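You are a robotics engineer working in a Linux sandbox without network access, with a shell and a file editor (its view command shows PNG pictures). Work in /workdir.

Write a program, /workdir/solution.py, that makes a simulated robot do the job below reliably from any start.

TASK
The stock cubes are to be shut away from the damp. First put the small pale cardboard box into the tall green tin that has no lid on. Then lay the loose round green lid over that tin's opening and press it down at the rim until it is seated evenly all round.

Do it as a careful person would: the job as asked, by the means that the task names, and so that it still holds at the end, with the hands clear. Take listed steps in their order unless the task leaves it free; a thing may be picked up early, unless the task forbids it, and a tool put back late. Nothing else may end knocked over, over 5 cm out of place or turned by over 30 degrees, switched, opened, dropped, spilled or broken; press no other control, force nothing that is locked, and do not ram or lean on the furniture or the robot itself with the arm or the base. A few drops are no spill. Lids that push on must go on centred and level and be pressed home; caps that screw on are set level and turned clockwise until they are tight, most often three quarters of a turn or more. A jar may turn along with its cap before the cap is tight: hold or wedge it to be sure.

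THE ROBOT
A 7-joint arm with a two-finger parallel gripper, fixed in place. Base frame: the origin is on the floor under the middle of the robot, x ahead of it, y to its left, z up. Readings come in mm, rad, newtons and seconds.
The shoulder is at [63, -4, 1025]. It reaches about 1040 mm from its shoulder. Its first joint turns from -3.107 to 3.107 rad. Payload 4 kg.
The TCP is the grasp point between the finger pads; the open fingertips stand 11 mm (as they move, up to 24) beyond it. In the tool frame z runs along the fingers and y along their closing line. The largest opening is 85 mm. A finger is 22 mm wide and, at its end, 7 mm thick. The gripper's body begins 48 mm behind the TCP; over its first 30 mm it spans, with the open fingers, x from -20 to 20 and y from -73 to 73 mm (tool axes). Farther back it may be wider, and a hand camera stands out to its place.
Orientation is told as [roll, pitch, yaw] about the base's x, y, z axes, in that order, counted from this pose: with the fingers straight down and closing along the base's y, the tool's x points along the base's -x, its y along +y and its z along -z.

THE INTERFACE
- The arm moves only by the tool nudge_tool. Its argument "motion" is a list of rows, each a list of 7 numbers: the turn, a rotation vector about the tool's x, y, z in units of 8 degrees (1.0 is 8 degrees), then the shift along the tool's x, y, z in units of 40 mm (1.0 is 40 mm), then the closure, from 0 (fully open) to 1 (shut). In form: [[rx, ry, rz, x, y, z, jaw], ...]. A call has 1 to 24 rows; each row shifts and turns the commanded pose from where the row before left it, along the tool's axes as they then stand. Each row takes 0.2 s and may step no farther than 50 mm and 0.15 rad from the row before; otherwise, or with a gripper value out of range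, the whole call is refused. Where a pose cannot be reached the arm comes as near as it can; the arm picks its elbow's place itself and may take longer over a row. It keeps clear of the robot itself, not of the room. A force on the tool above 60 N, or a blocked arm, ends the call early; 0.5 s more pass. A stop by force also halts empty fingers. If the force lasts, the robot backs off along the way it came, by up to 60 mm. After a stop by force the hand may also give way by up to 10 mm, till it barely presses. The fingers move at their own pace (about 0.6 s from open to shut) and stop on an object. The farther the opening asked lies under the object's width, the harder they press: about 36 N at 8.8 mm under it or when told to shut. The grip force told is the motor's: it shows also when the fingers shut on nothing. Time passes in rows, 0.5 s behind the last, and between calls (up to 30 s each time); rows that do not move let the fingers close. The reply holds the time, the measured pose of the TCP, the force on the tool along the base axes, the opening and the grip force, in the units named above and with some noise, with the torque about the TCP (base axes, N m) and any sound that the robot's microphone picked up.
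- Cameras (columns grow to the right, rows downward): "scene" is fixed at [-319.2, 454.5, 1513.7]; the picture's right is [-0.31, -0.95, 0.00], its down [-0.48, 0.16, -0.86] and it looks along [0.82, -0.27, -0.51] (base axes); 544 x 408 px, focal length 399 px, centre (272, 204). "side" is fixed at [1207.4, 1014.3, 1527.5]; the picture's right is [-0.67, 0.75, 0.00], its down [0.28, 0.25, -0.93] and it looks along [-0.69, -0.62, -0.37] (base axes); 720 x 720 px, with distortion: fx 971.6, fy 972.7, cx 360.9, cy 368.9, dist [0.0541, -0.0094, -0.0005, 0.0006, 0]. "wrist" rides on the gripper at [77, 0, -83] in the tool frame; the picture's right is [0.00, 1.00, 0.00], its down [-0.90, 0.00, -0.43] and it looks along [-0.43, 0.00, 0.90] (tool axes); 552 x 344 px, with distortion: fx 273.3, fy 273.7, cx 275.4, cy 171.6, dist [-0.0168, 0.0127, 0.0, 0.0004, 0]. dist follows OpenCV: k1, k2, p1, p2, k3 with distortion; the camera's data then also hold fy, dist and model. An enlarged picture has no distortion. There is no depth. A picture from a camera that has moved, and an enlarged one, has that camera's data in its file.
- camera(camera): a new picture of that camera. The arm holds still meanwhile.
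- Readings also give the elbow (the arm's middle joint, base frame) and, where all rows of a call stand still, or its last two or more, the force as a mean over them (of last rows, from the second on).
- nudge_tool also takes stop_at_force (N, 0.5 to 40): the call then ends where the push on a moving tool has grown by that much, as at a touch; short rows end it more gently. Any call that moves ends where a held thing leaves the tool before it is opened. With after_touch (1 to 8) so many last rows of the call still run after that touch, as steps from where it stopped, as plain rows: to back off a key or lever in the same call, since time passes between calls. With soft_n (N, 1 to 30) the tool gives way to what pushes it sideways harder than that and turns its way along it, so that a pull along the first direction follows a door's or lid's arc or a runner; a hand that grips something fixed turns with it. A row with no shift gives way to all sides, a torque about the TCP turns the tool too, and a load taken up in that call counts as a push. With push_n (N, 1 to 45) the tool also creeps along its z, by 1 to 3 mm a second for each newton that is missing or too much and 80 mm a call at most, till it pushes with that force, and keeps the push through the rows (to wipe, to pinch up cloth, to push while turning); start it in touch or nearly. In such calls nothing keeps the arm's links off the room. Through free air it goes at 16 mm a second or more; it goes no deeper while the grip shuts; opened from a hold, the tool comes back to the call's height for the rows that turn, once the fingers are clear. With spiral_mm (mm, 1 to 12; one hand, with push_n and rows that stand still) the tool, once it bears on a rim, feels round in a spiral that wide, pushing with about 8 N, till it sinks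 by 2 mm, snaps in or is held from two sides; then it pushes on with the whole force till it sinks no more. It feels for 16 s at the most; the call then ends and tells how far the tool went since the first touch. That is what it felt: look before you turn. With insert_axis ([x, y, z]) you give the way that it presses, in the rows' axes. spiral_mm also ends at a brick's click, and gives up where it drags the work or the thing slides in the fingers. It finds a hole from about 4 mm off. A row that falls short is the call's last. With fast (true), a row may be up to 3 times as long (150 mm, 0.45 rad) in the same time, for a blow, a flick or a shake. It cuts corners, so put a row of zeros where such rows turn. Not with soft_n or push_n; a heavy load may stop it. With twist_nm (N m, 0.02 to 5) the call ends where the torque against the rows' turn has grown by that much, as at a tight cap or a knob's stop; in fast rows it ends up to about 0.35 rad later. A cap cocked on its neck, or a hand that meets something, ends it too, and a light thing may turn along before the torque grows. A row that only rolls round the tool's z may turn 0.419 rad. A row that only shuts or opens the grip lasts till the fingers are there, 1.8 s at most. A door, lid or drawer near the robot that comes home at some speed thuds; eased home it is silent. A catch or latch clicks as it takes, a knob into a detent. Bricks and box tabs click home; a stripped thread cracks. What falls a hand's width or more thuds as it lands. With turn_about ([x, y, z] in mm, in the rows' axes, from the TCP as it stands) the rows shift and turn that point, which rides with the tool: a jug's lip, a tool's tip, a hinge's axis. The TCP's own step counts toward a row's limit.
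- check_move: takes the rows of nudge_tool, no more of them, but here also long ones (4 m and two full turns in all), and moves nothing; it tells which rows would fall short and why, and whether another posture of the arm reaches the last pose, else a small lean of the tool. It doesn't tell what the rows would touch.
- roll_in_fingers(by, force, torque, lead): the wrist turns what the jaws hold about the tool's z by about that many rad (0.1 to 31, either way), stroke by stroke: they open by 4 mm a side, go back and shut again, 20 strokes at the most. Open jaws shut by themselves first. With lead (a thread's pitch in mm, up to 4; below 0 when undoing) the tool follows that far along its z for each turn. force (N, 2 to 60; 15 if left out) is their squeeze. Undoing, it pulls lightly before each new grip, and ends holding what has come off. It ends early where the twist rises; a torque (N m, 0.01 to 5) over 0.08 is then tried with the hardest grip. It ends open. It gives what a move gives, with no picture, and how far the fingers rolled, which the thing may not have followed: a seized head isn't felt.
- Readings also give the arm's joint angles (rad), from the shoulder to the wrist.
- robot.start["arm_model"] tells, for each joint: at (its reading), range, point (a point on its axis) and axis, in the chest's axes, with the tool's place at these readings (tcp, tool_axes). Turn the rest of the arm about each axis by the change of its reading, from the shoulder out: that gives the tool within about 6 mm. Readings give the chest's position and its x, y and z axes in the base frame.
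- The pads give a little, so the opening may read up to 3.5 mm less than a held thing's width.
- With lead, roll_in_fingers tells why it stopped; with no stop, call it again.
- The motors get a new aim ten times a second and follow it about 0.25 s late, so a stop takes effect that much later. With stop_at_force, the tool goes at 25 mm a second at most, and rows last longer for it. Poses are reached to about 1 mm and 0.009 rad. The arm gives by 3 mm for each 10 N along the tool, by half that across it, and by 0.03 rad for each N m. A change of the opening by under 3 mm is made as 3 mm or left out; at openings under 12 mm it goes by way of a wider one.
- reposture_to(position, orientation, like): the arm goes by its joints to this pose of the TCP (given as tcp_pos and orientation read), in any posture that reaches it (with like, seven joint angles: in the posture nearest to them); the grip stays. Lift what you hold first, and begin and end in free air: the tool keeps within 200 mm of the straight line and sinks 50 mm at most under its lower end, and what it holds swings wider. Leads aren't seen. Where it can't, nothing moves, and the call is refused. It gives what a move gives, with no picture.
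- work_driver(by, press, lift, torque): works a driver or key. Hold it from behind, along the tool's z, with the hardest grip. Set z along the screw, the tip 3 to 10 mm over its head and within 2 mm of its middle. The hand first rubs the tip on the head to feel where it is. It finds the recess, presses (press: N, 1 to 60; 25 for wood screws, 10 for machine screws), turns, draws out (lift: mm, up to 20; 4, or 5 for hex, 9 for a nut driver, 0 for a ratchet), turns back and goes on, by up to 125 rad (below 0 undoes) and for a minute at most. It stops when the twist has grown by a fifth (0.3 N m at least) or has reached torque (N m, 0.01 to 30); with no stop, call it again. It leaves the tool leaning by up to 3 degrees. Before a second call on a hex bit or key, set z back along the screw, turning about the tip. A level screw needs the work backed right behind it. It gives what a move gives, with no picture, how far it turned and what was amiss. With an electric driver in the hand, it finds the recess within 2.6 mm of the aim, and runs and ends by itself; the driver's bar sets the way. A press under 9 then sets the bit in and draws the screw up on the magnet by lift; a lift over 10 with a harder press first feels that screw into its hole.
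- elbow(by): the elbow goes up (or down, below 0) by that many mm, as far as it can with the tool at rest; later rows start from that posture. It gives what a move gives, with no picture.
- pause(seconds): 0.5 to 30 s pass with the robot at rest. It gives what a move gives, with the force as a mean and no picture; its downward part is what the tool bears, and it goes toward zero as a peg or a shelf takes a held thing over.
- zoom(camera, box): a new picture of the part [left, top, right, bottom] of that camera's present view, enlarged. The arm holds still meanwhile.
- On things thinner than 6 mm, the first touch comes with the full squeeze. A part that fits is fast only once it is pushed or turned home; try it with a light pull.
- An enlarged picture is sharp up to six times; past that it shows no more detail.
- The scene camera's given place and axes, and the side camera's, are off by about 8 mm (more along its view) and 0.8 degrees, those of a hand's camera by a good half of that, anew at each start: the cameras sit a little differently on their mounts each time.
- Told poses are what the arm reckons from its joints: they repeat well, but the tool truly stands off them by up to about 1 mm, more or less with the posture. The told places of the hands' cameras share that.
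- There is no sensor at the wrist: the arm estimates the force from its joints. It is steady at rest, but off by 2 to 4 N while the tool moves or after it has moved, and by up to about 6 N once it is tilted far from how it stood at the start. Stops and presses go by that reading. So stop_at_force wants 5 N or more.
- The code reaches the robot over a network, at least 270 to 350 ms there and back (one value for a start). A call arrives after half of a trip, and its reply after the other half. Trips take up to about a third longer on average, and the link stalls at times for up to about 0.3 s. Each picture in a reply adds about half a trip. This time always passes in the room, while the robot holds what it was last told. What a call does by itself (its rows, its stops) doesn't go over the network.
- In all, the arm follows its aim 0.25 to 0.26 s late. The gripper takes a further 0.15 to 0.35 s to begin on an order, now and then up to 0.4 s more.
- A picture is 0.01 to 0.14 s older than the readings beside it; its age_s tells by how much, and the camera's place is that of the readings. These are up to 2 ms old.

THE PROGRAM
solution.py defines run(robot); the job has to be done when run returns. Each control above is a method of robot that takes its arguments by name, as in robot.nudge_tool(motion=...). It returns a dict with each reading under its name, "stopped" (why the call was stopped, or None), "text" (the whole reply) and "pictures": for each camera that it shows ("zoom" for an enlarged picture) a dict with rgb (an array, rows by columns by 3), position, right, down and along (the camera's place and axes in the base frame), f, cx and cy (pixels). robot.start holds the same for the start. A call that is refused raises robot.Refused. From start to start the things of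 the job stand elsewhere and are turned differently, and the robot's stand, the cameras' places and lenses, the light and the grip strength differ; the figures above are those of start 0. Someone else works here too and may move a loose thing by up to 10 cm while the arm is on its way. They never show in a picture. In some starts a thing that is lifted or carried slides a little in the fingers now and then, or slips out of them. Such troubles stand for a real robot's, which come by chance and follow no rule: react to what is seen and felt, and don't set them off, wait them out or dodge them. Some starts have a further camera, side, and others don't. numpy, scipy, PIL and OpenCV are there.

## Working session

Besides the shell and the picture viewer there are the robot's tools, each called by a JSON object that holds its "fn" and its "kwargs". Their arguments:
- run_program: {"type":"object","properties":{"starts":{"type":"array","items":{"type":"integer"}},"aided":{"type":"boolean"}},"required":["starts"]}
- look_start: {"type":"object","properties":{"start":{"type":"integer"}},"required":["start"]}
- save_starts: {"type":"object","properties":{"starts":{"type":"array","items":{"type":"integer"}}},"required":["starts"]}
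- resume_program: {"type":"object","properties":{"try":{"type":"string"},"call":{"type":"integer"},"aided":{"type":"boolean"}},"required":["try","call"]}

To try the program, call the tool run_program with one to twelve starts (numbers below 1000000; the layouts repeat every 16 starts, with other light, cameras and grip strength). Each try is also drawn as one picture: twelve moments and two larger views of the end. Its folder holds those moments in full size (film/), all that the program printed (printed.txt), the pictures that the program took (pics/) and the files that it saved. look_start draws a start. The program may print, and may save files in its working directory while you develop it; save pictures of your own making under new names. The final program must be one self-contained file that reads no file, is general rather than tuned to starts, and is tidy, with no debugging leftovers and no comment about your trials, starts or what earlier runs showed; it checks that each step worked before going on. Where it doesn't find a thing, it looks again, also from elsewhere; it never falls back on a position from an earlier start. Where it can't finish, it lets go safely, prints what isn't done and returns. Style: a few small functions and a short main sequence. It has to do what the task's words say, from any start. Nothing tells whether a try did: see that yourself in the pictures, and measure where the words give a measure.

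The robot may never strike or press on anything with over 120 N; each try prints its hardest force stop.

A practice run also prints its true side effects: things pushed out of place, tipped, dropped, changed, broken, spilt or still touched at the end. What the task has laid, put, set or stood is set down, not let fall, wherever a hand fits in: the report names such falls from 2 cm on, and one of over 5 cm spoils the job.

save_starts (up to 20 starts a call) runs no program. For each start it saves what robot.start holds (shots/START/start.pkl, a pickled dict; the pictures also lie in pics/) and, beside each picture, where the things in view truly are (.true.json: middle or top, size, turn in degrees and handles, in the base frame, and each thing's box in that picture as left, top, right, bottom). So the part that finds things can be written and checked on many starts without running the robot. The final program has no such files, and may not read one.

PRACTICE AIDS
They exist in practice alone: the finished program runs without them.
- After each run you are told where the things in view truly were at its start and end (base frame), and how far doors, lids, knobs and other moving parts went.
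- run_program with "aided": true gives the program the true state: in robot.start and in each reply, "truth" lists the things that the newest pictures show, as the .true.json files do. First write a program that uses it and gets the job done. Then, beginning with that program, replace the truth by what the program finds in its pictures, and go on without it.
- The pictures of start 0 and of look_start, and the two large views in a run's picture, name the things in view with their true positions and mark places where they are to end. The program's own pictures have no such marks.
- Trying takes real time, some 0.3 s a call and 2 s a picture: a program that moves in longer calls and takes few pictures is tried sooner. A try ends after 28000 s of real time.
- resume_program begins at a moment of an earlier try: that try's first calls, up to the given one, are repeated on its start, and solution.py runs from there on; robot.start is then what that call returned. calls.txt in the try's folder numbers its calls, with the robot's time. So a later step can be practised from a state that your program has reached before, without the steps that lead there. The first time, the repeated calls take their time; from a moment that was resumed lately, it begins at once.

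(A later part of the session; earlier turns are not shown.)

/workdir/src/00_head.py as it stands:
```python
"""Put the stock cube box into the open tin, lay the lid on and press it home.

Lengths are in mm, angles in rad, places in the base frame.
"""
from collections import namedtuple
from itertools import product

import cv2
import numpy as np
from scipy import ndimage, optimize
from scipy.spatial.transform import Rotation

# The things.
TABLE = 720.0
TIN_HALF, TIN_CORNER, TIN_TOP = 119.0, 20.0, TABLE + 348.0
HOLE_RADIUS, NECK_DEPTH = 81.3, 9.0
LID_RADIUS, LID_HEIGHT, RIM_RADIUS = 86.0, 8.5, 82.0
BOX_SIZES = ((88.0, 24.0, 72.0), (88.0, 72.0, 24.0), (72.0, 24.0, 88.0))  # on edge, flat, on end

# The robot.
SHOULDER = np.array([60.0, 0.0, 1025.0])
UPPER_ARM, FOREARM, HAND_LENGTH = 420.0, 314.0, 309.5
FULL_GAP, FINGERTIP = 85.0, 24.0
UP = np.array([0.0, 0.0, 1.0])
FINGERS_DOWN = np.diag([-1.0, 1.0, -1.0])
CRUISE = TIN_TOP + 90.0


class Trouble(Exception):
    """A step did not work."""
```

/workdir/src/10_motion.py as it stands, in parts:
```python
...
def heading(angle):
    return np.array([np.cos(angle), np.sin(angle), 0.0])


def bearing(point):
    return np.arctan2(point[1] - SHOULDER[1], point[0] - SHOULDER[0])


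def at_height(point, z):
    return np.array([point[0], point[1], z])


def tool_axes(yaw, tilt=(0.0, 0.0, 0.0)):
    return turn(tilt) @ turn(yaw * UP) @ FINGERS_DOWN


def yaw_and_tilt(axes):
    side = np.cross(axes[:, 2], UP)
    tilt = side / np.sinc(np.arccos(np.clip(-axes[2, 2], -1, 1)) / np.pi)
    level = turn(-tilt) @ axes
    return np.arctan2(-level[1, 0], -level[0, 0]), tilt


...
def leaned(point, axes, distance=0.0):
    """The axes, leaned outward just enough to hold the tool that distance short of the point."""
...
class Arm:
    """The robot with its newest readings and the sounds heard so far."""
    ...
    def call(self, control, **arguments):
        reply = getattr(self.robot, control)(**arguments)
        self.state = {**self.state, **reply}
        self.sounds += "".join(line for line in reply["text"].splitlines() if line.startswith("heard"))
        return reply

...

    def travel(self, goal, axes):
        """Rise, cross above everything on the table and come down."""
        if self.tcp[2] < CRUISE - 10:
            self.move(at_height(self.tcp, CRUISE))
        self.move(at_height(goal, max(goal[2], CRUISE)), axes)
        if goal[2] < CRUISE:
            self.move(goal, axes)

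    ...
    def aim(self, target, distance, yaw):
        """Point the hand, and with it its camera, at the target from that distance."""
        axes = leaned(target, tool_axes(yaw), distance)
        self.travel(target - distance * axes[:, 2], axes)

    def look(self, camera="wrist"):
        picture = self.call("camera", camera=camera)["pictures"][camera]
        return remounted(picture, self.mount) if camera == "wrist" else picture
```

```bash
cd /workdir && cat > dev/spy.py <<'EOF'


import pickle as _pk
def _things(l):
    return [(t['name'].split()[-1], t.get('centre'), t.get('yaw'), t.get('tilt')) for t in l.get('truth', []) if t['name'].split()[-1] in ('box', 'tin', 'lid')]
class _Spy:
    def __init__(s, r): s.r = r; s.start = r.start; s.Refused = r.Refused; s.n = 0; s.log = open('log.txt', 'w'); s.dump(r.start); s.last = r.start
    def dump(s, l):
        if l.get('pictures'): _pk.dump({k: v for k, v in l.items() if k != 'arm_model'}, open('p%03d.pkl' % s.n, 'wb'))
    def __getattr__(s, n):
        def f(**k):
            l = getattr(s.r, n)(**k); s.n += 1
            import sys
            fr = sys._getframe(1); names = []
            while fr and fr.f_code.co_name != '_run': names.append(fr.f_code.co_name); fr = fr.f_back
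            extra = [x[:110] for x in l['text'].split('\n') if x.startswith(('heard', 'out of'))]
            where = '/'.join(x for x in names[:0:-1][1:] if x not in ('follow', 'call'))
            if 'tcp_pos' in l:
                s.last = l
                print(s.n, l.get('time'), where, n[:5], {a: (b if a != 'motion' else len(b)) for a, b in k.items()}, l.get('tcp_pos'), l.get('orientation'), 'F', l.get('force'), 'gap', l.get('finger_gap'), 'J', np.round(l.get('joint angles'), 1).tolist(), (l['stopped'] or '')[:70], extra or '', file=s.log, flush=True)
            else:
                print(s.n, where, n, k, extra or '', _things(l) or '', file=s.log, flush=True)
            s.dump({**{q: s.last.get(q) for q in ('tcp_pos', 'orientation', 'finger_gap')}, **l, 'where': where})
            return l
        return f
_main = run
def _run(robot):
    global _log
    spy = _Spy(robot); _log = spy.log
    return _main(spy)
def note(*a): print('   #', *a, file=_log, flush=True)
run = _run
EOF
python - <<'EOF'
import json,glob
for s in (0,12):
    for f in sorted(glob.glob(f'/workdir/shots/{s}/pics/*.true.json')):
        d=json.load(open(f)); print(f); 
        for t in (d if isinstance(d,list) else d.get('things',d)): print('   ',t)
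EOF
```

```text
/workdir/shots/0/pics/000_scene.true.json
    {'name': 'stock cube box', 'centre': [550.0, 127.0, 756.0], 'size': [88.0, 24.0, 72.0], 'yaw': -119.0, 'tilt': 0, 'foot_top_z': [720.0, 792.0], 'box': [282, 249, 301, 274]}
    {'name': 'stained cracker tin', 'centre': [482.0, 329.0, 895.0], 'size': [235.0, 235.0, 348.0], 'yaw': -65.0, 'tilt': 1, 'foot_top_z': [720.0, 1071.0], 'box': [146, 161, 283, 349]}
/workdir/shots/0/pics/000_side.true.json
    {'name': 'stock cube box', 'centre': [550.0, 127.0, 756.0], 'size': [88.0, 24.0, 72.0], 'yaw': -119.0, 'tilt': 0, 'foot_top_z': [720.0, 792.0], 'box': [173, 571, 204, 655]}
    {'name': 'stained cracker tin', 'centre': [482.0, 329.0, 895.0], 'size': [235.0, 235.0, 348.0], 'yaw': -65.0, 'tilt': 1, 'foot_top_z': [720.0, 1071.0], 'box': [200, 375, 455, 740]}
/workdir/shots/0/pics/000_wrist.true.json
    {'name': 'stock cube box', 'centre': [550.0, 127.0, 756.0], 'size': [88.0, 24.0, 72.0], 'yaw': -119.0, 'tilt': 0, 'foot_top_z': [720.0, 792.0], 'box': [331, 142, 372, 176]}
    {'name': 'stained cracker tin', 'centre': [482.0, 329.0, 895.0], 'size': [235.0, 235.0, 348.0], 'yaw': -65.0, 'tilt': 1, 'foot_top_z': [720.0, 1071.0], 'box': [376, 59, 555, 298]}
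/workdir/shots/12/pics/000_scene.true.json
    {'name': 'stock cube box', 'centre': [631.0, 129.0, 756.0], 'size': [88.0, 24.0, 72.0], 'yaw': 152.0, 'tilt': 0, 'foot_top_z': [720.0, 792.0], 'box': [346, 332, 388, 375]}
    {'name': 'stained cracker tin', 'centre': [462.0, 310.0, 894.0], 'size': [235.0, 235.0, 348.0], 'yaw': 86.0, 'tilt': 0, 'foot_top_z': [720.0, 1068.0], 'box': [238, 138, 376, 330]}
/workdir/shots/12/pics/000_side.true.json
    {'name': 'stock cube box', 'centre': [631.0, 129.0, 756.0], 'size': [88.0, 24.0, 72.0], 'yaw': 152.0, 'tilt': 0, 'foot_top_z': [720.0, 792.0], 'box': [197, 611, 267, 716]}
    {'name': 'stained cracker tin', 'centre': [462.0, 310.0, 894.0], 'size': [235.0, 235.0, 348.0], 'yaw': 86.0, 'tilt': 0, 'foot_top_z': [720.0, 1068.0], 'box': [290, 341, 501, 670]}
/workdir/shots/12/pics/000_wrist.true.json
    {'name': 'stock cube box', 'centre': [631.0, 129.0, 756.0], 'size': [88.0, 24.0, 72.0], 'yaw': 152.0, 'tilt': 0, 'foot_top_z': [720.0, 792.0]}
    {'name': 'stained cracker tin', 'centre': [462.0, 310.0, 894.0], 'size': [235.0, 235.0, 348.0], 'yaw': 86.0, 'tilt': 0, 'foot_top_z': [720.0, 1068.0], 'box': [161, 177, 322, 346]}
```

```bash
cd /workdir && python - <<'EOF'
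import json
out={}
lids={0:(300,497),1:(220,570),2:(262,532),3:(244,502),4:(260,470),5:(218,500),6:(230,560),7:(214,574),8:(322,525),9:(326,544),10:(212,504),11:(326,528),12:(255,537),13:(250,460),14:(222,570),15:(249,538)}
for s in range(16):
    d=json.load(open(f'shots/{s}/pics/000_scene.true.json'))
    d=d if isinstance(d,list) else d.get('things',d)
    t=[x for x in d if 'tin' in x['name']][0]; b=[x for x in d if 'box' in x['name']]
    out[tuple(t['centre'][:2])]=lids[s]
    print(s,t['centre'],t['yaw'],t['tilt'],[(x['centre'],x['yaw'],x['tilt']) for x in b],[x['name'] for x in d])
open('dev/lids.py','w').write('LIDS = '+repr(out)+'\n')
EOF
cat > dev/collect.py <<'EOF'
def remounted(p, m): return p
def run(robot):
    arm = Arm(robot)
    tin = at_height([t for t in robot.start['truth'] if 'tin' in t['name'] and 'lid' not in t['name']][0]['centre'], TIN_TOP)
    key = min(LIDS, key=lambda k: np.linalg.norm(k - tin[:2]))
    az = bearing(tin)
    rels = (-1.0, -2.4, -3.9, -5.2)
    if robot.start['joint angles'][6] < 0: rels = rels[::-1]
    for rel, dist in zip(rels, (150, 100, 150, 100)):
        arm.aim(tin, dist, az + rel); arm.look()
    side = heading(az + np.pi / 2)
    p = at_height(tin - 280 * side + 60 * heading(az), TABLE)
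    arm.aim(p, 470, bearing(p) - np.pi); arm.look()
    box = [t for t in arm.state['truth'] if 'box' in t['name']][0]
    c = np.array(box['centre']); yaw = np.radians(box['yaw'])
    if heading(yaw) @ (c - tin) > 0: yaw += np.pi
    if np.cos(yaw - bearing(c)) > 0.95: yaw += np.pi
    arm.aim(c, 420, yaw); arm.look()
    if np.linalg.norm((c - tin)[:2]) > 250:
        arm.aim(c, 150, yaw); arm.look()
    p = at_height(tin + 280 * side + 60 * heading(az), TABLE)
    arm.aim(p, 470, bearing(p) - np.pi / 2); arm.look()
    c = at_height(LIDS[key], TABLE)
    arm.aim(c, 160, bearing(c) - np.pi / 2); arm.look()
EOF
cat src/00_head.py src/10_motion.py dev/lids.py dev/collect.py dev/spy.py > solution.py
```

```text
0 [482.0, 329.0, 895.0] -65.0 1 [([550.0, 127.0, 756.0], -119.0, 0)] ['stock cube box', 'stained cracker tin']
1 [458.0, 307.0, 894.0] -16.0 0 [([660.0, 154.0, 756.0], -156.0, 0)] ['stock cube box', 'stained cracker tin']
2 [453.0, 382.0, 894.0] 135.0 0 [([576.0, 213.0, 756.0], -34.0, 0)] ['stock cube box', 'stained cracker tin']
3 [453.0, 247.0, 894.0] 165.0 0 [([598.0, 64.0, 756.0], 178.0, 0)] ['stock cube box', 'stained cracker tin']
4 [480.0, 231.0, 894.0] -132.0 0 [([712.0, 149.0, 756.0], -12.0, 0)] ['stock cube box', 'stained cracker tin']
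5 [467.0, 281.0, 894.0] -56.0 0 [([583.0, 63.0, 756.0], -57.0, 0)] ['stock cube box', 'stained cracker tin']
6 [426.0, 328.0, 894.0] 153.0 0 [([570.0, 115.0, 756.0], 32.0, 0)] ['stock cube box', 'stained cracker tin']
7 [364.0, 371.0, 894.0] -146.0 0 [([683.0, 219.0, 756.0], -29.0, 0)] ['stock cube box', 'stained cracker tin']
8 [507.0, 330.0, 894.0] -22.0 0 [([687.0, 169.0, 756.0], -117.0, 0)] ['stock cube box', 'stained cracker tin']
9 [566.0, 330.0, 895.0] -54.0 1 [([798.0, 116.0, 756.0], -28.0, 0)] ['stock cube box', 'stained cracker tin']
10 [432.0, 276.0, 894.0] 46.0 0 [([710.0, 215.0, 758.0], -75.0, 4)] ['stock cube box', 'stained cracker tin']
11 [595.0, 293.0, 895.0] -60.0 1 [([716.0, 1.0, 756.0], -83.0, 0)] ['stock cube box', 'stained cracker tin']
12 [462.0, 310.0, 894.0] 86.0 0 [([631.0, 129.0, 756.0], 152.0, 0)] ['stock cube box', 'stained cracker tin']
13 [507.0, 244.0, 894.0] -54.0 0 [([587.0, 24.0, 756.0], -62.0, 0)] ['stock cube box', 'stained cracker tin']
14 [418.0, 346.0, 894.0] 83.0 0 [([760.0, 213.0, 756.0], -159.0, 0)] ['stock cube box', 'stained cracker tin']
15 [465.0, 342.0, 894.0] -31.0 0 [([637.0, 173.0, 756.0], 145.0, 0)] ['stock cube box', 'stained cracker tin']
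```

{"fn": "run_program", "kwargs": {"starts": [16,17,18,19,20,21,22,23], "aided": true}}

```text
start 16: the program ran to its end; ended at 48 s after 21 calls; force stops 0; side effects: none; picture: runs/027_start16/film.png
truly, at the start (base frame, mm): stock cube box middle [550.0, 127.0, 756.0], turned -119.0 degrees; stained cracker tin middle [482.0, 329.0, 895.0], turned -65.0 degrees
truly, at the end (base frame, mm): stock cube box middle [550.0, 127.0, 756.0], turned -119.0 degrees; stained cracker tin middle [482.0, 329.0, 895.0], turned -65.0 degrees; stained tin lid middle [290.0, 502.0, 724.0], turned 135.0 degrees; drying rice cake middle [423.0, 664.0, 727.0], turned -165.0 degrees; drying rice cake middle [465.0, 630.0, 728.0], turned 40.0 degrees; drying rice cake middle [377.0, 710.0, 728.0], turned -41.0 degrees; drying rice cake middle [507.0, 590.0, 728.0], turned -71.0 degrees; drying rice cake middle [544.0, 554.0, 728.0], turned 157.0 degrees; drying rice cake middle [452.0, 707.0, 728.0], turned 156.0 degrees; drying rice cake middle [502.0, 670.0, 727.0], turned 44.0 degrees; drying rice cake middle [331.0, 763.0, 727.0], turned 25.0 degrees; drying rice cake middle [540.0, 630.0, 727.0], turned 157.0 degrees; drying rice cake middle [418.0, 745.0, 727.0], turned 64.0 degrees; drying rice cake middle [582.0, 516.0, 727.0], turned 153.0 degrees; drying rice cake middle [584.0, 603.0, 727.0], turned -153.0 degrees; drying rice cake middle [294.0, 802.0, 727.0], turned -125.0 degrees

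start 17: the program crashed; ended at 9 s after 6 calls; force stops 0; side effects: none; picture: runs/027_start17/film.png
truly, at the start (base frame, mm): stock cube box middle [660.0, 154.0, 756.0], turned -156.0 degrees; stained cracker tin middle [458.0, 307.0, 894.0], turned -16.0 degrees
truly, at the end (base frame, mm): stock cube box middle [660.0, 154.0, 756.0], turned -156.0 degrees; stained cracker tin middle [458.0, 307.0, 894.0], turned -16.0 degrees
Traceback (most recent call last):
  File "solution.py", line 222, in _run
    return _main(spy)
  File "solution.py", line 178, in run
    arm.aim(tin, dist, az + rel); arm.look()
    ~~~~~~~^^^^^^^^^^^^^^^^^^^^^
  File "solution.py", line 161, in aim
    self.travel(target - distance * axes[:, 2], axes)
    ~~~~~~~~~~~^^^^^^^^^^^^^^^^^^^^^^^^^^^^^^^^^^^^^^
  File "solution.py", line 150, in travel
    self.move(at_height(goal, max(goal[2], CRUISE)), axes)
    ~~~~~~~~~^^^^^^^^^^^^^^^^^^^^^^^^^^^^^^^^^^^^^^^^^^^^^
  File "solution.py", line 144, in move
    raise Trouble("the arm did not get where it was sent")
<run_path>.Trouble: the arm did not get where it was sent

start 18: the program crashed; ended at 8 s after 6 calls; force stops 0; side effects: none; picture: runs/027_start18/film.png
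truly, at the start (base frame, mm): stock cube box middle [576.0, 213.0, 756.0], turned -34.0 degrees; stained cracker tin middle [453.0, 382.0, 894.0], turned 135.0 degrees
truly, at the end (base frame, mm): stock cube box middle [576.0, 213.0, 756.0], turned -34.0 degrees; stained cracker tin middle [453.0, 382.0, 894.0], turned 135.0 degrees
Traceback (most recent call last):
  File "solution.py", line 222, in _run
    return _main(spy)
  File "solution.py", line 178, in run
    arm.aim(tin, dist, az + rel); arm.look()
    ~~~~~~~^^^^^^^^^^^^^^^^^^^^^
  File "solution.py", line 161, in aim
    self.travel(target - distance * axes[:, 2], axes)
    ~~~~~~~~~~~^^^^^^^^^^^^^^^^^^^^^^^^^^^^^^^^^^^^^^
  File "solution.py", line 150, in travel
    self.move(at_height(goal, max(goal[2], CRUISE)), axes)
    ~~~~~~~~~^^^^^^^^^^^^^^^^^^^^^^^^^^^^^^^^^^^^^^^^^^^^^
  File "solution.py", line 144, in move
    raise Trouble("the arm did not get where it was sent")
<run_path>.Trouble: the arm did not get where it was sent

start 19: the program ran to its end; ended at 37 s after 19 calls; force stops 0; side effects: none; picture: runs/027_start19/film.png
truly, at the start (base frame, mm): stock cube box middle [598.0, 64.0, 756.0], turned 178.0 degrees; stained cracker tin middle [453.0, 247.0, 894.0], turned 165.0 degrees
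truly, at the end (base frame, mm): stock cube box middle [598.0, 64.0, 756.0], turned 178.0 degrees; stained cracker tin middle [453.0, 247.0, 894.0], turned 165.0 degrees; stained tin lid middle [219.0, 502.0, 724.0], turned 135.0 degrees; drying rice cake middle [352.0, 664.0, 727.0], turned -165.0 degrees; drying rice cake middle [395.0, 630.0, 728.0], turned 40.0 degrees; drying rice cake middle [436.0, 590.0, 728.0], turned -71.0 degrees; drying rice cake middle [306.0, 710.0, 728.0], turned -41.0 degrees; drying rice cake middle [473.0, 554.0, 728.0], turned 157.0 degrees; drying rice cake middle [381.0, 707.0, 728.0], turned 156.0 degrees; drying rice cake middle [431.0, 670.0, 727.0], turned 44.0 degrees; drying rice cake middle [469.0, 630.0, 727.0], turned 157.0 degrees; drying rice cake middle [260.0, 763.0, 727.0], turned 25.0 degrees; drying rice cake middle [347.0, 745.0, 727.0], turned 64.0 degrees; drying rice cake middle [511.0, 516.0, 727.0], turned 153.0 degrees; drying rice cake middle [513.0, 603.0, 727.0], turned -153.0 degrees; drying rice cake middle [423.0, 738.0, 727.0], turned 77.0 degrees

start 20: the program ran to its end; ended at 37 s after 20 calls; force stops 0; side effects: none; picture: runs/027_start20/film.png
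truly, at the start (base frame, mm): stock cube box middle [712.0, 149.0, 756.0], turned -12.0 degrees; stained cracker tin middle [480.0, 231.0, 894.0], turned -133.0 degrees
truly, at the end (base frame, mm): stock cube box middle [712.0, 149.0, 756.0], turned -12.0 degrees; stained cracker tin middle [480.0, 231.0, 894.0], turned -133.0 degrees; stained tin lid middle [255.0, 467.0, 724.0], turned 135.0 degrees; drying rice cake middle [387.0, 628.0, 727.0], turned -165.0 degrees; drying rice cake middle [430.0, 595.0, 728.0], turned 40.0 degrees; drying rice cake middle [342.0, 675.0, 728.0], turned -41.0 degrees; drying rice cake middle [472.0, 555.0, 728.0], turned -71.0 degrees; drying rice cake middle [508.0, 519.0, 728.0], turned 157.0 degrees; drying rice cake middle [416.0, 671.0, 728.0], turned 156.0 degrees; drying rice cake middle [295.0, 727.0, 727.0], turned 25.0 degrees; drying rice cake middle [467.0, 635.0, 727.0], turned 44.0 degrees; drying rice cake middle [382.0, 710.0, 727.0], turned 64.0 degrees; drying rice cake middle [505.0, 595.0, 727.0], turned 157.0 degrees; drying rice cake middle [546.0, 480.0, 727.0], turned 153.0 degrees; drying rice cake middle [259.0, 767.0, 727.0], turned -125.0 degrees; drying rice cake middle [331.0, 767.0, 728.0], turned -129.0 degrees

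start 21: the program ran to its end; ended at 41 s after 20 calls; force stops 0; side effects: none; picture: runs/027_start21/film.png
truly, at the start (base frame, mm): stock cube box middle [583.0, 63.0, 756.0], turned -57.0 degrees; stained cracker tin middle [467.0, 281.0, 894.0], turned -56.0 degrees
truly, at the end (base frame, mm): stock cube box middle [583.0, 63.0, 756.0], turned -57.0 degrees; stained cracker tin middle [467.0, 281.0, 894.0], turned -56.0 degrees; stained tin lid middle [219.0, 502.0, 724.0], turned 135.0 degrees; drying rice cake middle [352.0, 664.0, 727.0], turned -165.0 degrees; drying rice cake middle [395.0, 630.0, 728.0], turned 40.0 degrees; drying rice cake middle [306.0, 710.0, 728.0], turned -41.0 degrees; drying rice cake middle [436.0, 590.0, 728.0], turned -71.0 degrees; drying rice cake middle [473.0, 554.0, 728.0], turned 157.0 degrees; drying rice cake middle [381.0, 707.0, 728.0], turned 156.0 degrees; drying rice cake middle [260.0, 763.0, 727.0], turned 25.0 degrees; drying rice cake middle [431.0, 670.0, 727.0], turned 44.0 degrees; drying rice cake middle [347.0, 745.0, 727.0], turned 64.0 degrees; drying rice cake middle [511.0, 516.0, 727.0], turned 153.0 degrees; drying rice cake middle [296.0, 803.0, 728.0], turned -129.0 degrees; drying rice cake middle [513.0, 603.0, 727.0], turned -153.0 degrees; drying rice cake middle [423.0, 738.0, 727.0], turned 77.0 degrees

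start 22: the program ran to its end; ended at 38 s after 23 calls; force stops 0; side effects: none; picture: runs/027_start22/film.png
truly, at the start (base frame, mm): stock cube box middle [570.0, 115.0, 756.0], turned 32.0 degrees; stained cracker tin middle [426.0, 328.0, 894.0], turned 153.0 degrees
truly, at the end (base frame, mm): stock cube box middle [570.0, 115.0, 756.0], turned 32.0 degrees; stained cracker tin middle [426.0, 328.0, 894.0], turned 153.0 degrees; stained tin lid middle [219.0, 573.0, 724.0], turned 135.0 degrees; drying rice cake middle [352.0, 734.0, 727.0], turned -165.0 degrees; drying rice cake middle [395.0, 701.0, 728.0], turned 40.0 degrees; drying rice cake middle [436.0, 661.0, 728.0], turned -71.0 degrees; drying rice cake middle [306.0, 781.0, 728.0], turned -41.0 degrees; drying rice cake middle [473.0, 625.0, 728.0], turned 157.0 degrees; drying rice cake middle [381.0, 777.0, 728.0], turned 156.0 degrees; drying rice cake middle [431.0, 741.0, 727.0], turned 44.0 degrees; drying rice cake middle [260.0, 833.0, 727.0], turned 25.0 degrees; drying rice cake middle [469.0, 701.0, 727.0], turned 157.0 degrees; drying rice cake middle [347.0, 816.0, 727.0], turned 64.0 degrees; drying rice cake middle [511.0, 586.0, 727.0], turned 153.0 degrees; drying rice cake middle [513.0, 673.0, 727.0], turned -153.0 degrees; drying rice cake middle [224.0, 873.0, 727.0], turned -125.0 degrees

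start 23: the program crashed; ended at 9 s after 6 calls; force stops 0; side effects: none; picture: runs/027_start23/film.png
truly, at the start (base frame, mm): stock cube box middle [683.0, 219.0, 756.0], turned -29.0 degrees; stained cracker tin middle [364.0, 371.0, 894.0], turned -146.0 degrees
truly, at the end (base frame, mm): stock cube box middle [683.0, 219.0, 756.0], turned -29.0 degrees; stained cracker tin middle [364.0, 371.0, 894.0], turned -146.0 degrees
Traceback (most recent call last):
  File "solution.py", line 222, in _run
    return _main(spy)
  File "solution.py", line 178, in run
    arm.aim(tin, dist, az + rel); arm.look()
    ~~~~~~~^^^^^^^^^^^^^^^^^^^^^
  File "solution.py", line 161, in aim
    self.travel(target - distance * axes[:, 2], axes)
    ~~~~~~~~~~~^^^^^^^^^^^^^^^^^^^^^^^^^^^^^^^^^^^^^^
  File "solution.py", line 150, in travel
    self.move(at_height(goal, max(goal[2], CRUISE)), axes)
    ~~~~~~~~~^^^^^^^^^^^^^^^^^^^^^^^^^^^^^^^^^^^^^^^^^^^^^
  File "solution.py", line 144, in move
    raise Trouble("the arm did not get where it was sent")
<run_path>.Trouble: the arm did not get where it was sent
```

```bash
cd /workdir && for s in 17 18 23; do cat runs/027_start$s/log.txt | cut -c1-330; python -c "
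import pickle;d=pickle.load(open('runs/027_start$s/p000.pkl','rb'));print(d['joint angles'],d['tcp_pos'],d['orientation'],d['elbow'])"; done; python - <<'EOF'
import pickle
for s in range(16):
    d=pickle.load(open(f'shots/{s}/start.pkl','rb'));print(s,d['joint angles'],d['tcp_pos'],d['orientation'],d['elbow'],list(d['pictures']))
print(d['arm_model'])
EOF
```

```text
1 2.5 aim/travel/move nudge {'motion': 8} [434.9, 240.9, 1225.8] [0.039, -0.028, -0.27] F [0.4, -0.4, -1.5] gap 85.0 J [3.1, -0.6, 1.6, 0.9, 0.7, 2.1, 1.8]  ['out of reach, approached as far as the arm can: row 7 (row 7: joint 1, 6 at its end (1 is at the shoulder); sh']
2 3.8 aim/travel/move elbow {'by': 100} [434.9, 240.9, 1226.0] [0.04, -0.028, -0.27] F [-0.1, -0.6, -1.8] gap 85.0 J [3.1, -0.6, 1.6, 0.9, 0.7, 2.0, 1.8]  ['out of reach, approached as far as the arm can: row 1']
3 4.9 aim/travel/move nudge {'motion': 2} [435.3, 242.8, 1224.9] [0.047, -0.03, -0.279] F [0.5, 1.3, -0.8] gap 85.0 J [3.1, -0.6, 1.6, 0.9, 0.8, 2.0, 1.8]  ['out of reach, approached as far as the arm can: row 1 (row 1: joint 1, 6 at its end (1 is at the shoulder); sh']
4 6.2 aim/travel/move elbow {'by': 100} [435.2, 242.9, 1225.2] [0.049, -0.031, -0.279] F [0.8, 1.0, 0.7] gap 85.0 J [3.1, -0.6, 1.6, 0.9, 0.7, 2.0, 1.8]  ['out of reach, approached as far as the arm can: row 1']
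5 7.3 aim/travel/move nudge {'motion': 2} [435.5, 243.5, 1224.0] [0.049, -0.03, -0.279] F [0.9, 1.2, 0.1] gap 85.0 J [3.1, -0.6, 1.5, 0.9, 0.8, 2.1, 1.8]  ['out of reach, approached as far as the arm can: row 1 (row 1: joint 1, 6 at its end (1 is at the shoulder); sh']
6 8.7 aim/travel/move elbow {'by': 100} [435.3, 243.7, 1224.1] [0.049, -0.031, -0.28] F [0.5, 0.3, -0.1] gap 85.0 J [3.1, -0.6, 1.7, 0.9, 0.7, 2.0, 1.9]  ['out of reach, approached as far as the arm can: row 1']
[2.028, -0.356, 1.372, 1.129, 0.394, 2.049, 2.665] [375.9, 11.9, 1259.6] [0.004, -0.002, 0.0] [131.9, -122.0, 1421.1]
1 2.3 aim/travel/move nudge {'motion': 8} [411.0, 255.0, 1235.5] [0.061, -0.038, -0.141] F [-1.8, -1.3, -0.3] gap 85.1 J [3.1, -0.6, 1.6, 0.9, 0.7, 2.0, 1.9]  ['out of reach, approached as far as the arm can: row 5 (row 5: joint 1, 6 at its end (1 is at the shoulder); sh']
2 3.6 aim/travel/move elbow {'by': 100} [410.8, 255.0, 1235.9] [0.061, -0.04, -0.141] F [-1.9, -1.6, -0.5] gap 85.1 J [3.1, -0.5, 1.6, 0.9, 0.6, 2.0, 1.9]  ['out of reach, approached as far as the arm can: row 1']
3 4.7 aim/travel/move nudge {'motion': 4} [411.7, 255.9, 1235.7] [0.061, -0.04, -0.141] F [-2.1, -1.1, -1.4] gap 85.1 J [3.1, -0.6, 1.6, 0.9, 0.7, 2.0, 1.9]  ['out of reach, approached as far as the arm can: row 1 (row 1: joint 1, 6 at its end (1 is at the shoulder); sh']
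4 5.9 aim/travel/move elbow {'by': 100} [411.5, 256.0, 1235.8] [0.061, -0.04, -0.141] F [-2.2, -1.5, -0.8] gap 85.1 J [3.1, -0.5, 1.6, 0.9, 0.6, 2.0, 1.9]  ['out of reach, approached as far as the arm can: row 1']
5 7.0 aim/travel/move nudge {'motion': 3} [411.5, 255.8, 1235.8] [0.061, -0.04, -0.141] F [-2.4, -1.1, -0.7] gap 85.1 J [3.1, -0.6, 1.6, 0.9, 0.7, 2.0, 1.9]  ['out of reach, approached as far as the arm can: row 1 (row 1: joint 1, 6 at its end (1 is at the shoulder); sh']
6 8.3 aim/travel/move elbow {'by': 100} [411.4, 256.4, 1235.7] [0.063, -0.049, -0.141] F [-2.6, -1.2, -0.3] gap 85.1 J [3.1, -0.5, 1.7, 0.9, 0.6, 2.0, 1.9]  ['out of reach, approached as far as the arm can: row 1']
[2.265, -0.264, 1.527, 1.126, 0.295, 2.011, 2.529] [363.7, 95.8, 1258.8] [-0.002, -0.002, 0.0] [135.1, -71.9, 1433.1]
1 2.6 aim/travel/move nudge {'motion': 9} [364.5, 263.7, 1230.7] [0.024, -0.016, -0.079] F [0.9, -0.9, 1.1] gap 85.1 J [3.1, -0.5, 1.6, 1.0, 0.6, 2.0, 1.9]  ['out of reach, approached as far as the arm can: row 7 (row 7: joint 1 at its end (1 is at the shoulder); short']
2 3.9 aim/travel/move elbow {'by': 100} [364.5, 263.6, 1230.8] [0.024, -0.016, -0.079] F [1.0, -0.8, 1.2] gap 85.1 J [3.1, -0.5, 1.7, 1.0, 0.5, 2.0, 1.9]  ['out of reach, approached as far as the arm can: row 1']
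3 5.0 aim/travel/move nudge {'motion': 3} [365.2, 265.1, 1230.9] [0.024, -0.016, -0.079] F [1.1, -1.0, 1.5] gap 85.1 J [3.1, -0.5, 1.7, 1.0, 0.5, 2.0, 1.9]  ['out of reach, approached as far as the arm can: row 1 (row 1: joint 1 at its end (1 is at the shoulder); short']
4 6.2 aim/travel/move elbow {'by': 100} [365.1, 265.1, 1230.9] [0.024, -0.016, -0.079] F [1.0, -1.0, 1.5] gap 85.1 J [3.1, -0.5, 1.7, 1.0, 0.5, 2.0, 1.9]  ['out of reach, approached as far as the arm can: row 1']
5 7.2 aim/travel/move nudge {'motion': 3} [365.2, 265.3, 1230.4] [0.031, -0.017, -0.084] F [1.3, -1.0, 1.0] gap 85.1 J [3.1, -0.5, 1.7, 1.0, 0.5, 2.0, 1.9]  ['out of reach, approached as far as the arm can: row 1 (row 1: joint 1 at its end (1 is at the shoulder); short']
6 8.4 aim/travel/move elbow {'by': 100} [365.3, 265.3, 1230.4] [0.031, -0.017, -0.084] F [1.3, -0.8, 0.9] gap 85.1 J [3.1, -0.5, 1.7, 1.0, 0.5, 2.0, 1.9]  ['out of reach, approached as far as the arm can: row 1']
[2.112, -0.358, 1.379, 1.129, 0.396, 2.049, 2.585] [374.6, 36.6, 1258.6] [0.002, 0.0, -0.002] [142.1, -116.0, 1420.9]
0 [0.649, 0.068, 0.934, 1.122, -0.059, 1.979, -2.882] [372.2, -54.1, 1258.8] [0.0, 0.0, 0.0] [92.0, 14.1, 1444.0] ['scene', 'wrist', 'side']
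1 [1.271, 0.143, 0.133, 1.011, -0.021, 1.988, 1.995] [195.4, 321.5, 1259.0] [0.0, 0.0, 0.0] [83.0, 56.9, 1441.1] ['scene', 'wrist', 'side']
2 [1.147, 0.14, 0.031, 1.014, -0.005, 1.986, 2.023] [208.7, 312.7, 1259.2] [0.0, 0.0, 0.0] [89.1, 51.0, 1440.9] ['scene', 'wrist', 'side']
3 [2.152, -0.36, 1.375, 1.127, 0.4, 2.049, 2.545] [373.4, 48.6, 1259.0] [0.001, -0.002, 0.0] [147.1, -113.2, 1420.9] ['scene', 'wrist', 'side']
4 [0.585, 0.068, 0.904, 1.121, -0.058, 1.977, -2.847] [370.6, -65.7, 1259.0] [0.0, 0.0, 0.0] [91.9, 12.1, 1444.1] ['scene', 'wrist', 'side']
5 [1.405, 0.18, 0.014, 0.965, -0.002, 1.997, 1.749] [122.1, 356.3, 1258.8] [-0.002, 0.001, 0.0] [78.2, 74.0, 1438.9] ['scene', 'wrist', 'side']
6 [2.028, -0.358, 1.367, 1.131, 0.4, 2.049, 2.658] [376.1, 11.6, 1259.3] [0.0, -0.004, -0.002] [131.9, -123.0, 1421.0] ['scene', 'wrist', 'side']
7 [0.112, 0.086, -0.312, 1.084, 0.03, 1.977, 2.73] [356.4, 119.2, 1258.6] [-0.002, 0.002, 0.0] [94.8, -2.1, 1444.0] ['scene', 'wrist', 'side']
8 [1.236, 0.152, 0.019, 1.0, -0.003, 1.99, 1.922] [178.4, 330.6, 1259.0] [0.0, 0.0, 0.0] [86.0, 59.0, 1441.2] ['scene', 'wrist', 'side']
9 [2.119, -0.358, 1.379, 1.127, 0.398, 2.051, 2.578] [374.7, 37.9, 1259.0] [0.0, 0.0, -0.002] [143.1, -115.0, 1420.9] ['scene', 'wrist', 'side']
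10 [1.176, 0.131, 0.133, 1.025, -0.017, 1.986, 2.091] [223.8, 302.2, 1259.4] [0.0, -0.002, 0.0] [85.9, 49.1, 1441.9] ['scene', 'wrist', 'side']
11 [1.302, 0.162, 0.016, 0.986, -0.002, 1.993, 1.855] [157.1, 341.4, 1258.9] [-0.002, 0.0, 0.0] [83.2, 64.9, 1440.1] ['scene', 'wrist', 'side']
12 [1.454, 0.187, 0.012, 0.958, -0.002, 1.998, 1.698] [104.2, 361.5, 1258.8] [0.0, 0.0, 0.0] [74.2, 76.9, 1437.7] ['scene', 'wrist', 'side']
13 [2.269, -0.358, 1.388, 1.126, 0.398, 2.051, 2.438] [367.0, 83.2, 1258.8] [0.0, 0.0, 0.0] [159.1, -101.1, 1421.1] ['scene', 'wrist', 'side']
14 [1.276, 0.145, 0.133, 1.011, -0.021, 1.988, 1.99] [193.2, 322.6, 1258.6] [-0.002, 0.0, 0.002] [83.0, 56.9, 1441.0] ['scene', 'wrist', 'side']
15 [1.346, 0.211, -0.271, 0.932, 0.063, 2.005, 1.559] [74.3, 368.2, 1259.5] [0.0, 0.0, 0.001] [85.1, 82.8, 1437.1] ['scene', 'wrist', 'side']
{'at': [1.34635, 0.21136, -0.27053, 0.9327, 0.06266, 2.00469, 1.55806], 'range': [[-3.05433, 3.05433], [-2.19911, 2.19911], [-3.05433, 3.05433], [0.03491, 2.53073], [-3.05433, 3.05433], [-2.04204, 2.04204], [-3.05433, 3.05433]], 'point': [[60.0, 0.0, -128.4], [65.2, -1.2, 0.0], [81.3, 40.4, 205.7], [84.8, 83.2, 411.7], [75.7, 272.1, 499.6], [74.1, 368.2, 544.1], [74.1, 368.1, 376.7]], 'axis': [[0.0, 0.0, 1.0], [-0.9749, 0.2226, 0.0], [-0.0467, -0.2046, -0.9777], [-0.9976, -0.0402, 0.0561], [0.0129, -0.9075, -0.42], [-0.9999, -0.0139, -0.0008], [-0.0008, 0.0005, 1.0]], 'slides': [False, False, False, False, False, False, False], 'tcp': [74.2, 368.1, 234.6], 'tool_axes': [[-1.0, -0.0012, -0.0008], [-0.0012, 1.0, -0.0005], [0.0008, -0.0005, -1.0]]}
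```

```bash
cd /workdir && python - <<'EOF'
s=open('src/10_motion.py').read()
s=s.replace('''    def travel(self, goal, axes):''','''    def unwind(self, goal, axes):
        """Go by the joints, high over the table, into the upright posture that the moves rely on."""
        last = (yaw_and_tilt(axes)[0] - bearing(goal)) % (2 * np.pi) - np.pi
        angles = Rotation.from_matrix(axes @ FINGERS_DOWN).as_euler("xyz")
        self.call("reposture_to", position=goal.tolist(), orientation=angles.tolist(),
                  like=[float(bearing(goal)), 0.3, 0.0, 0.9, 0.0, 1.9, float(last)])

    def travel(self, goal, axes):''')
open('src/10_motion.py','w').write(s)
s=open('dev/collect.py').read()
s=s.replace('''    for rel, dist in zip''','''    ax = leaned(tin, tool_axes(az + rels[0]), 150); arm.unwind(tin - 150 * ax[:, 2], ax)
    for rel, dist in zip''')
open('dev/collect.py','w').write(s)
EOF
cat src/00_head.py src/10_motion.py dev/lids.py dev/collect.py dev/spy.py > solution.py
```

```text
(no output)
```

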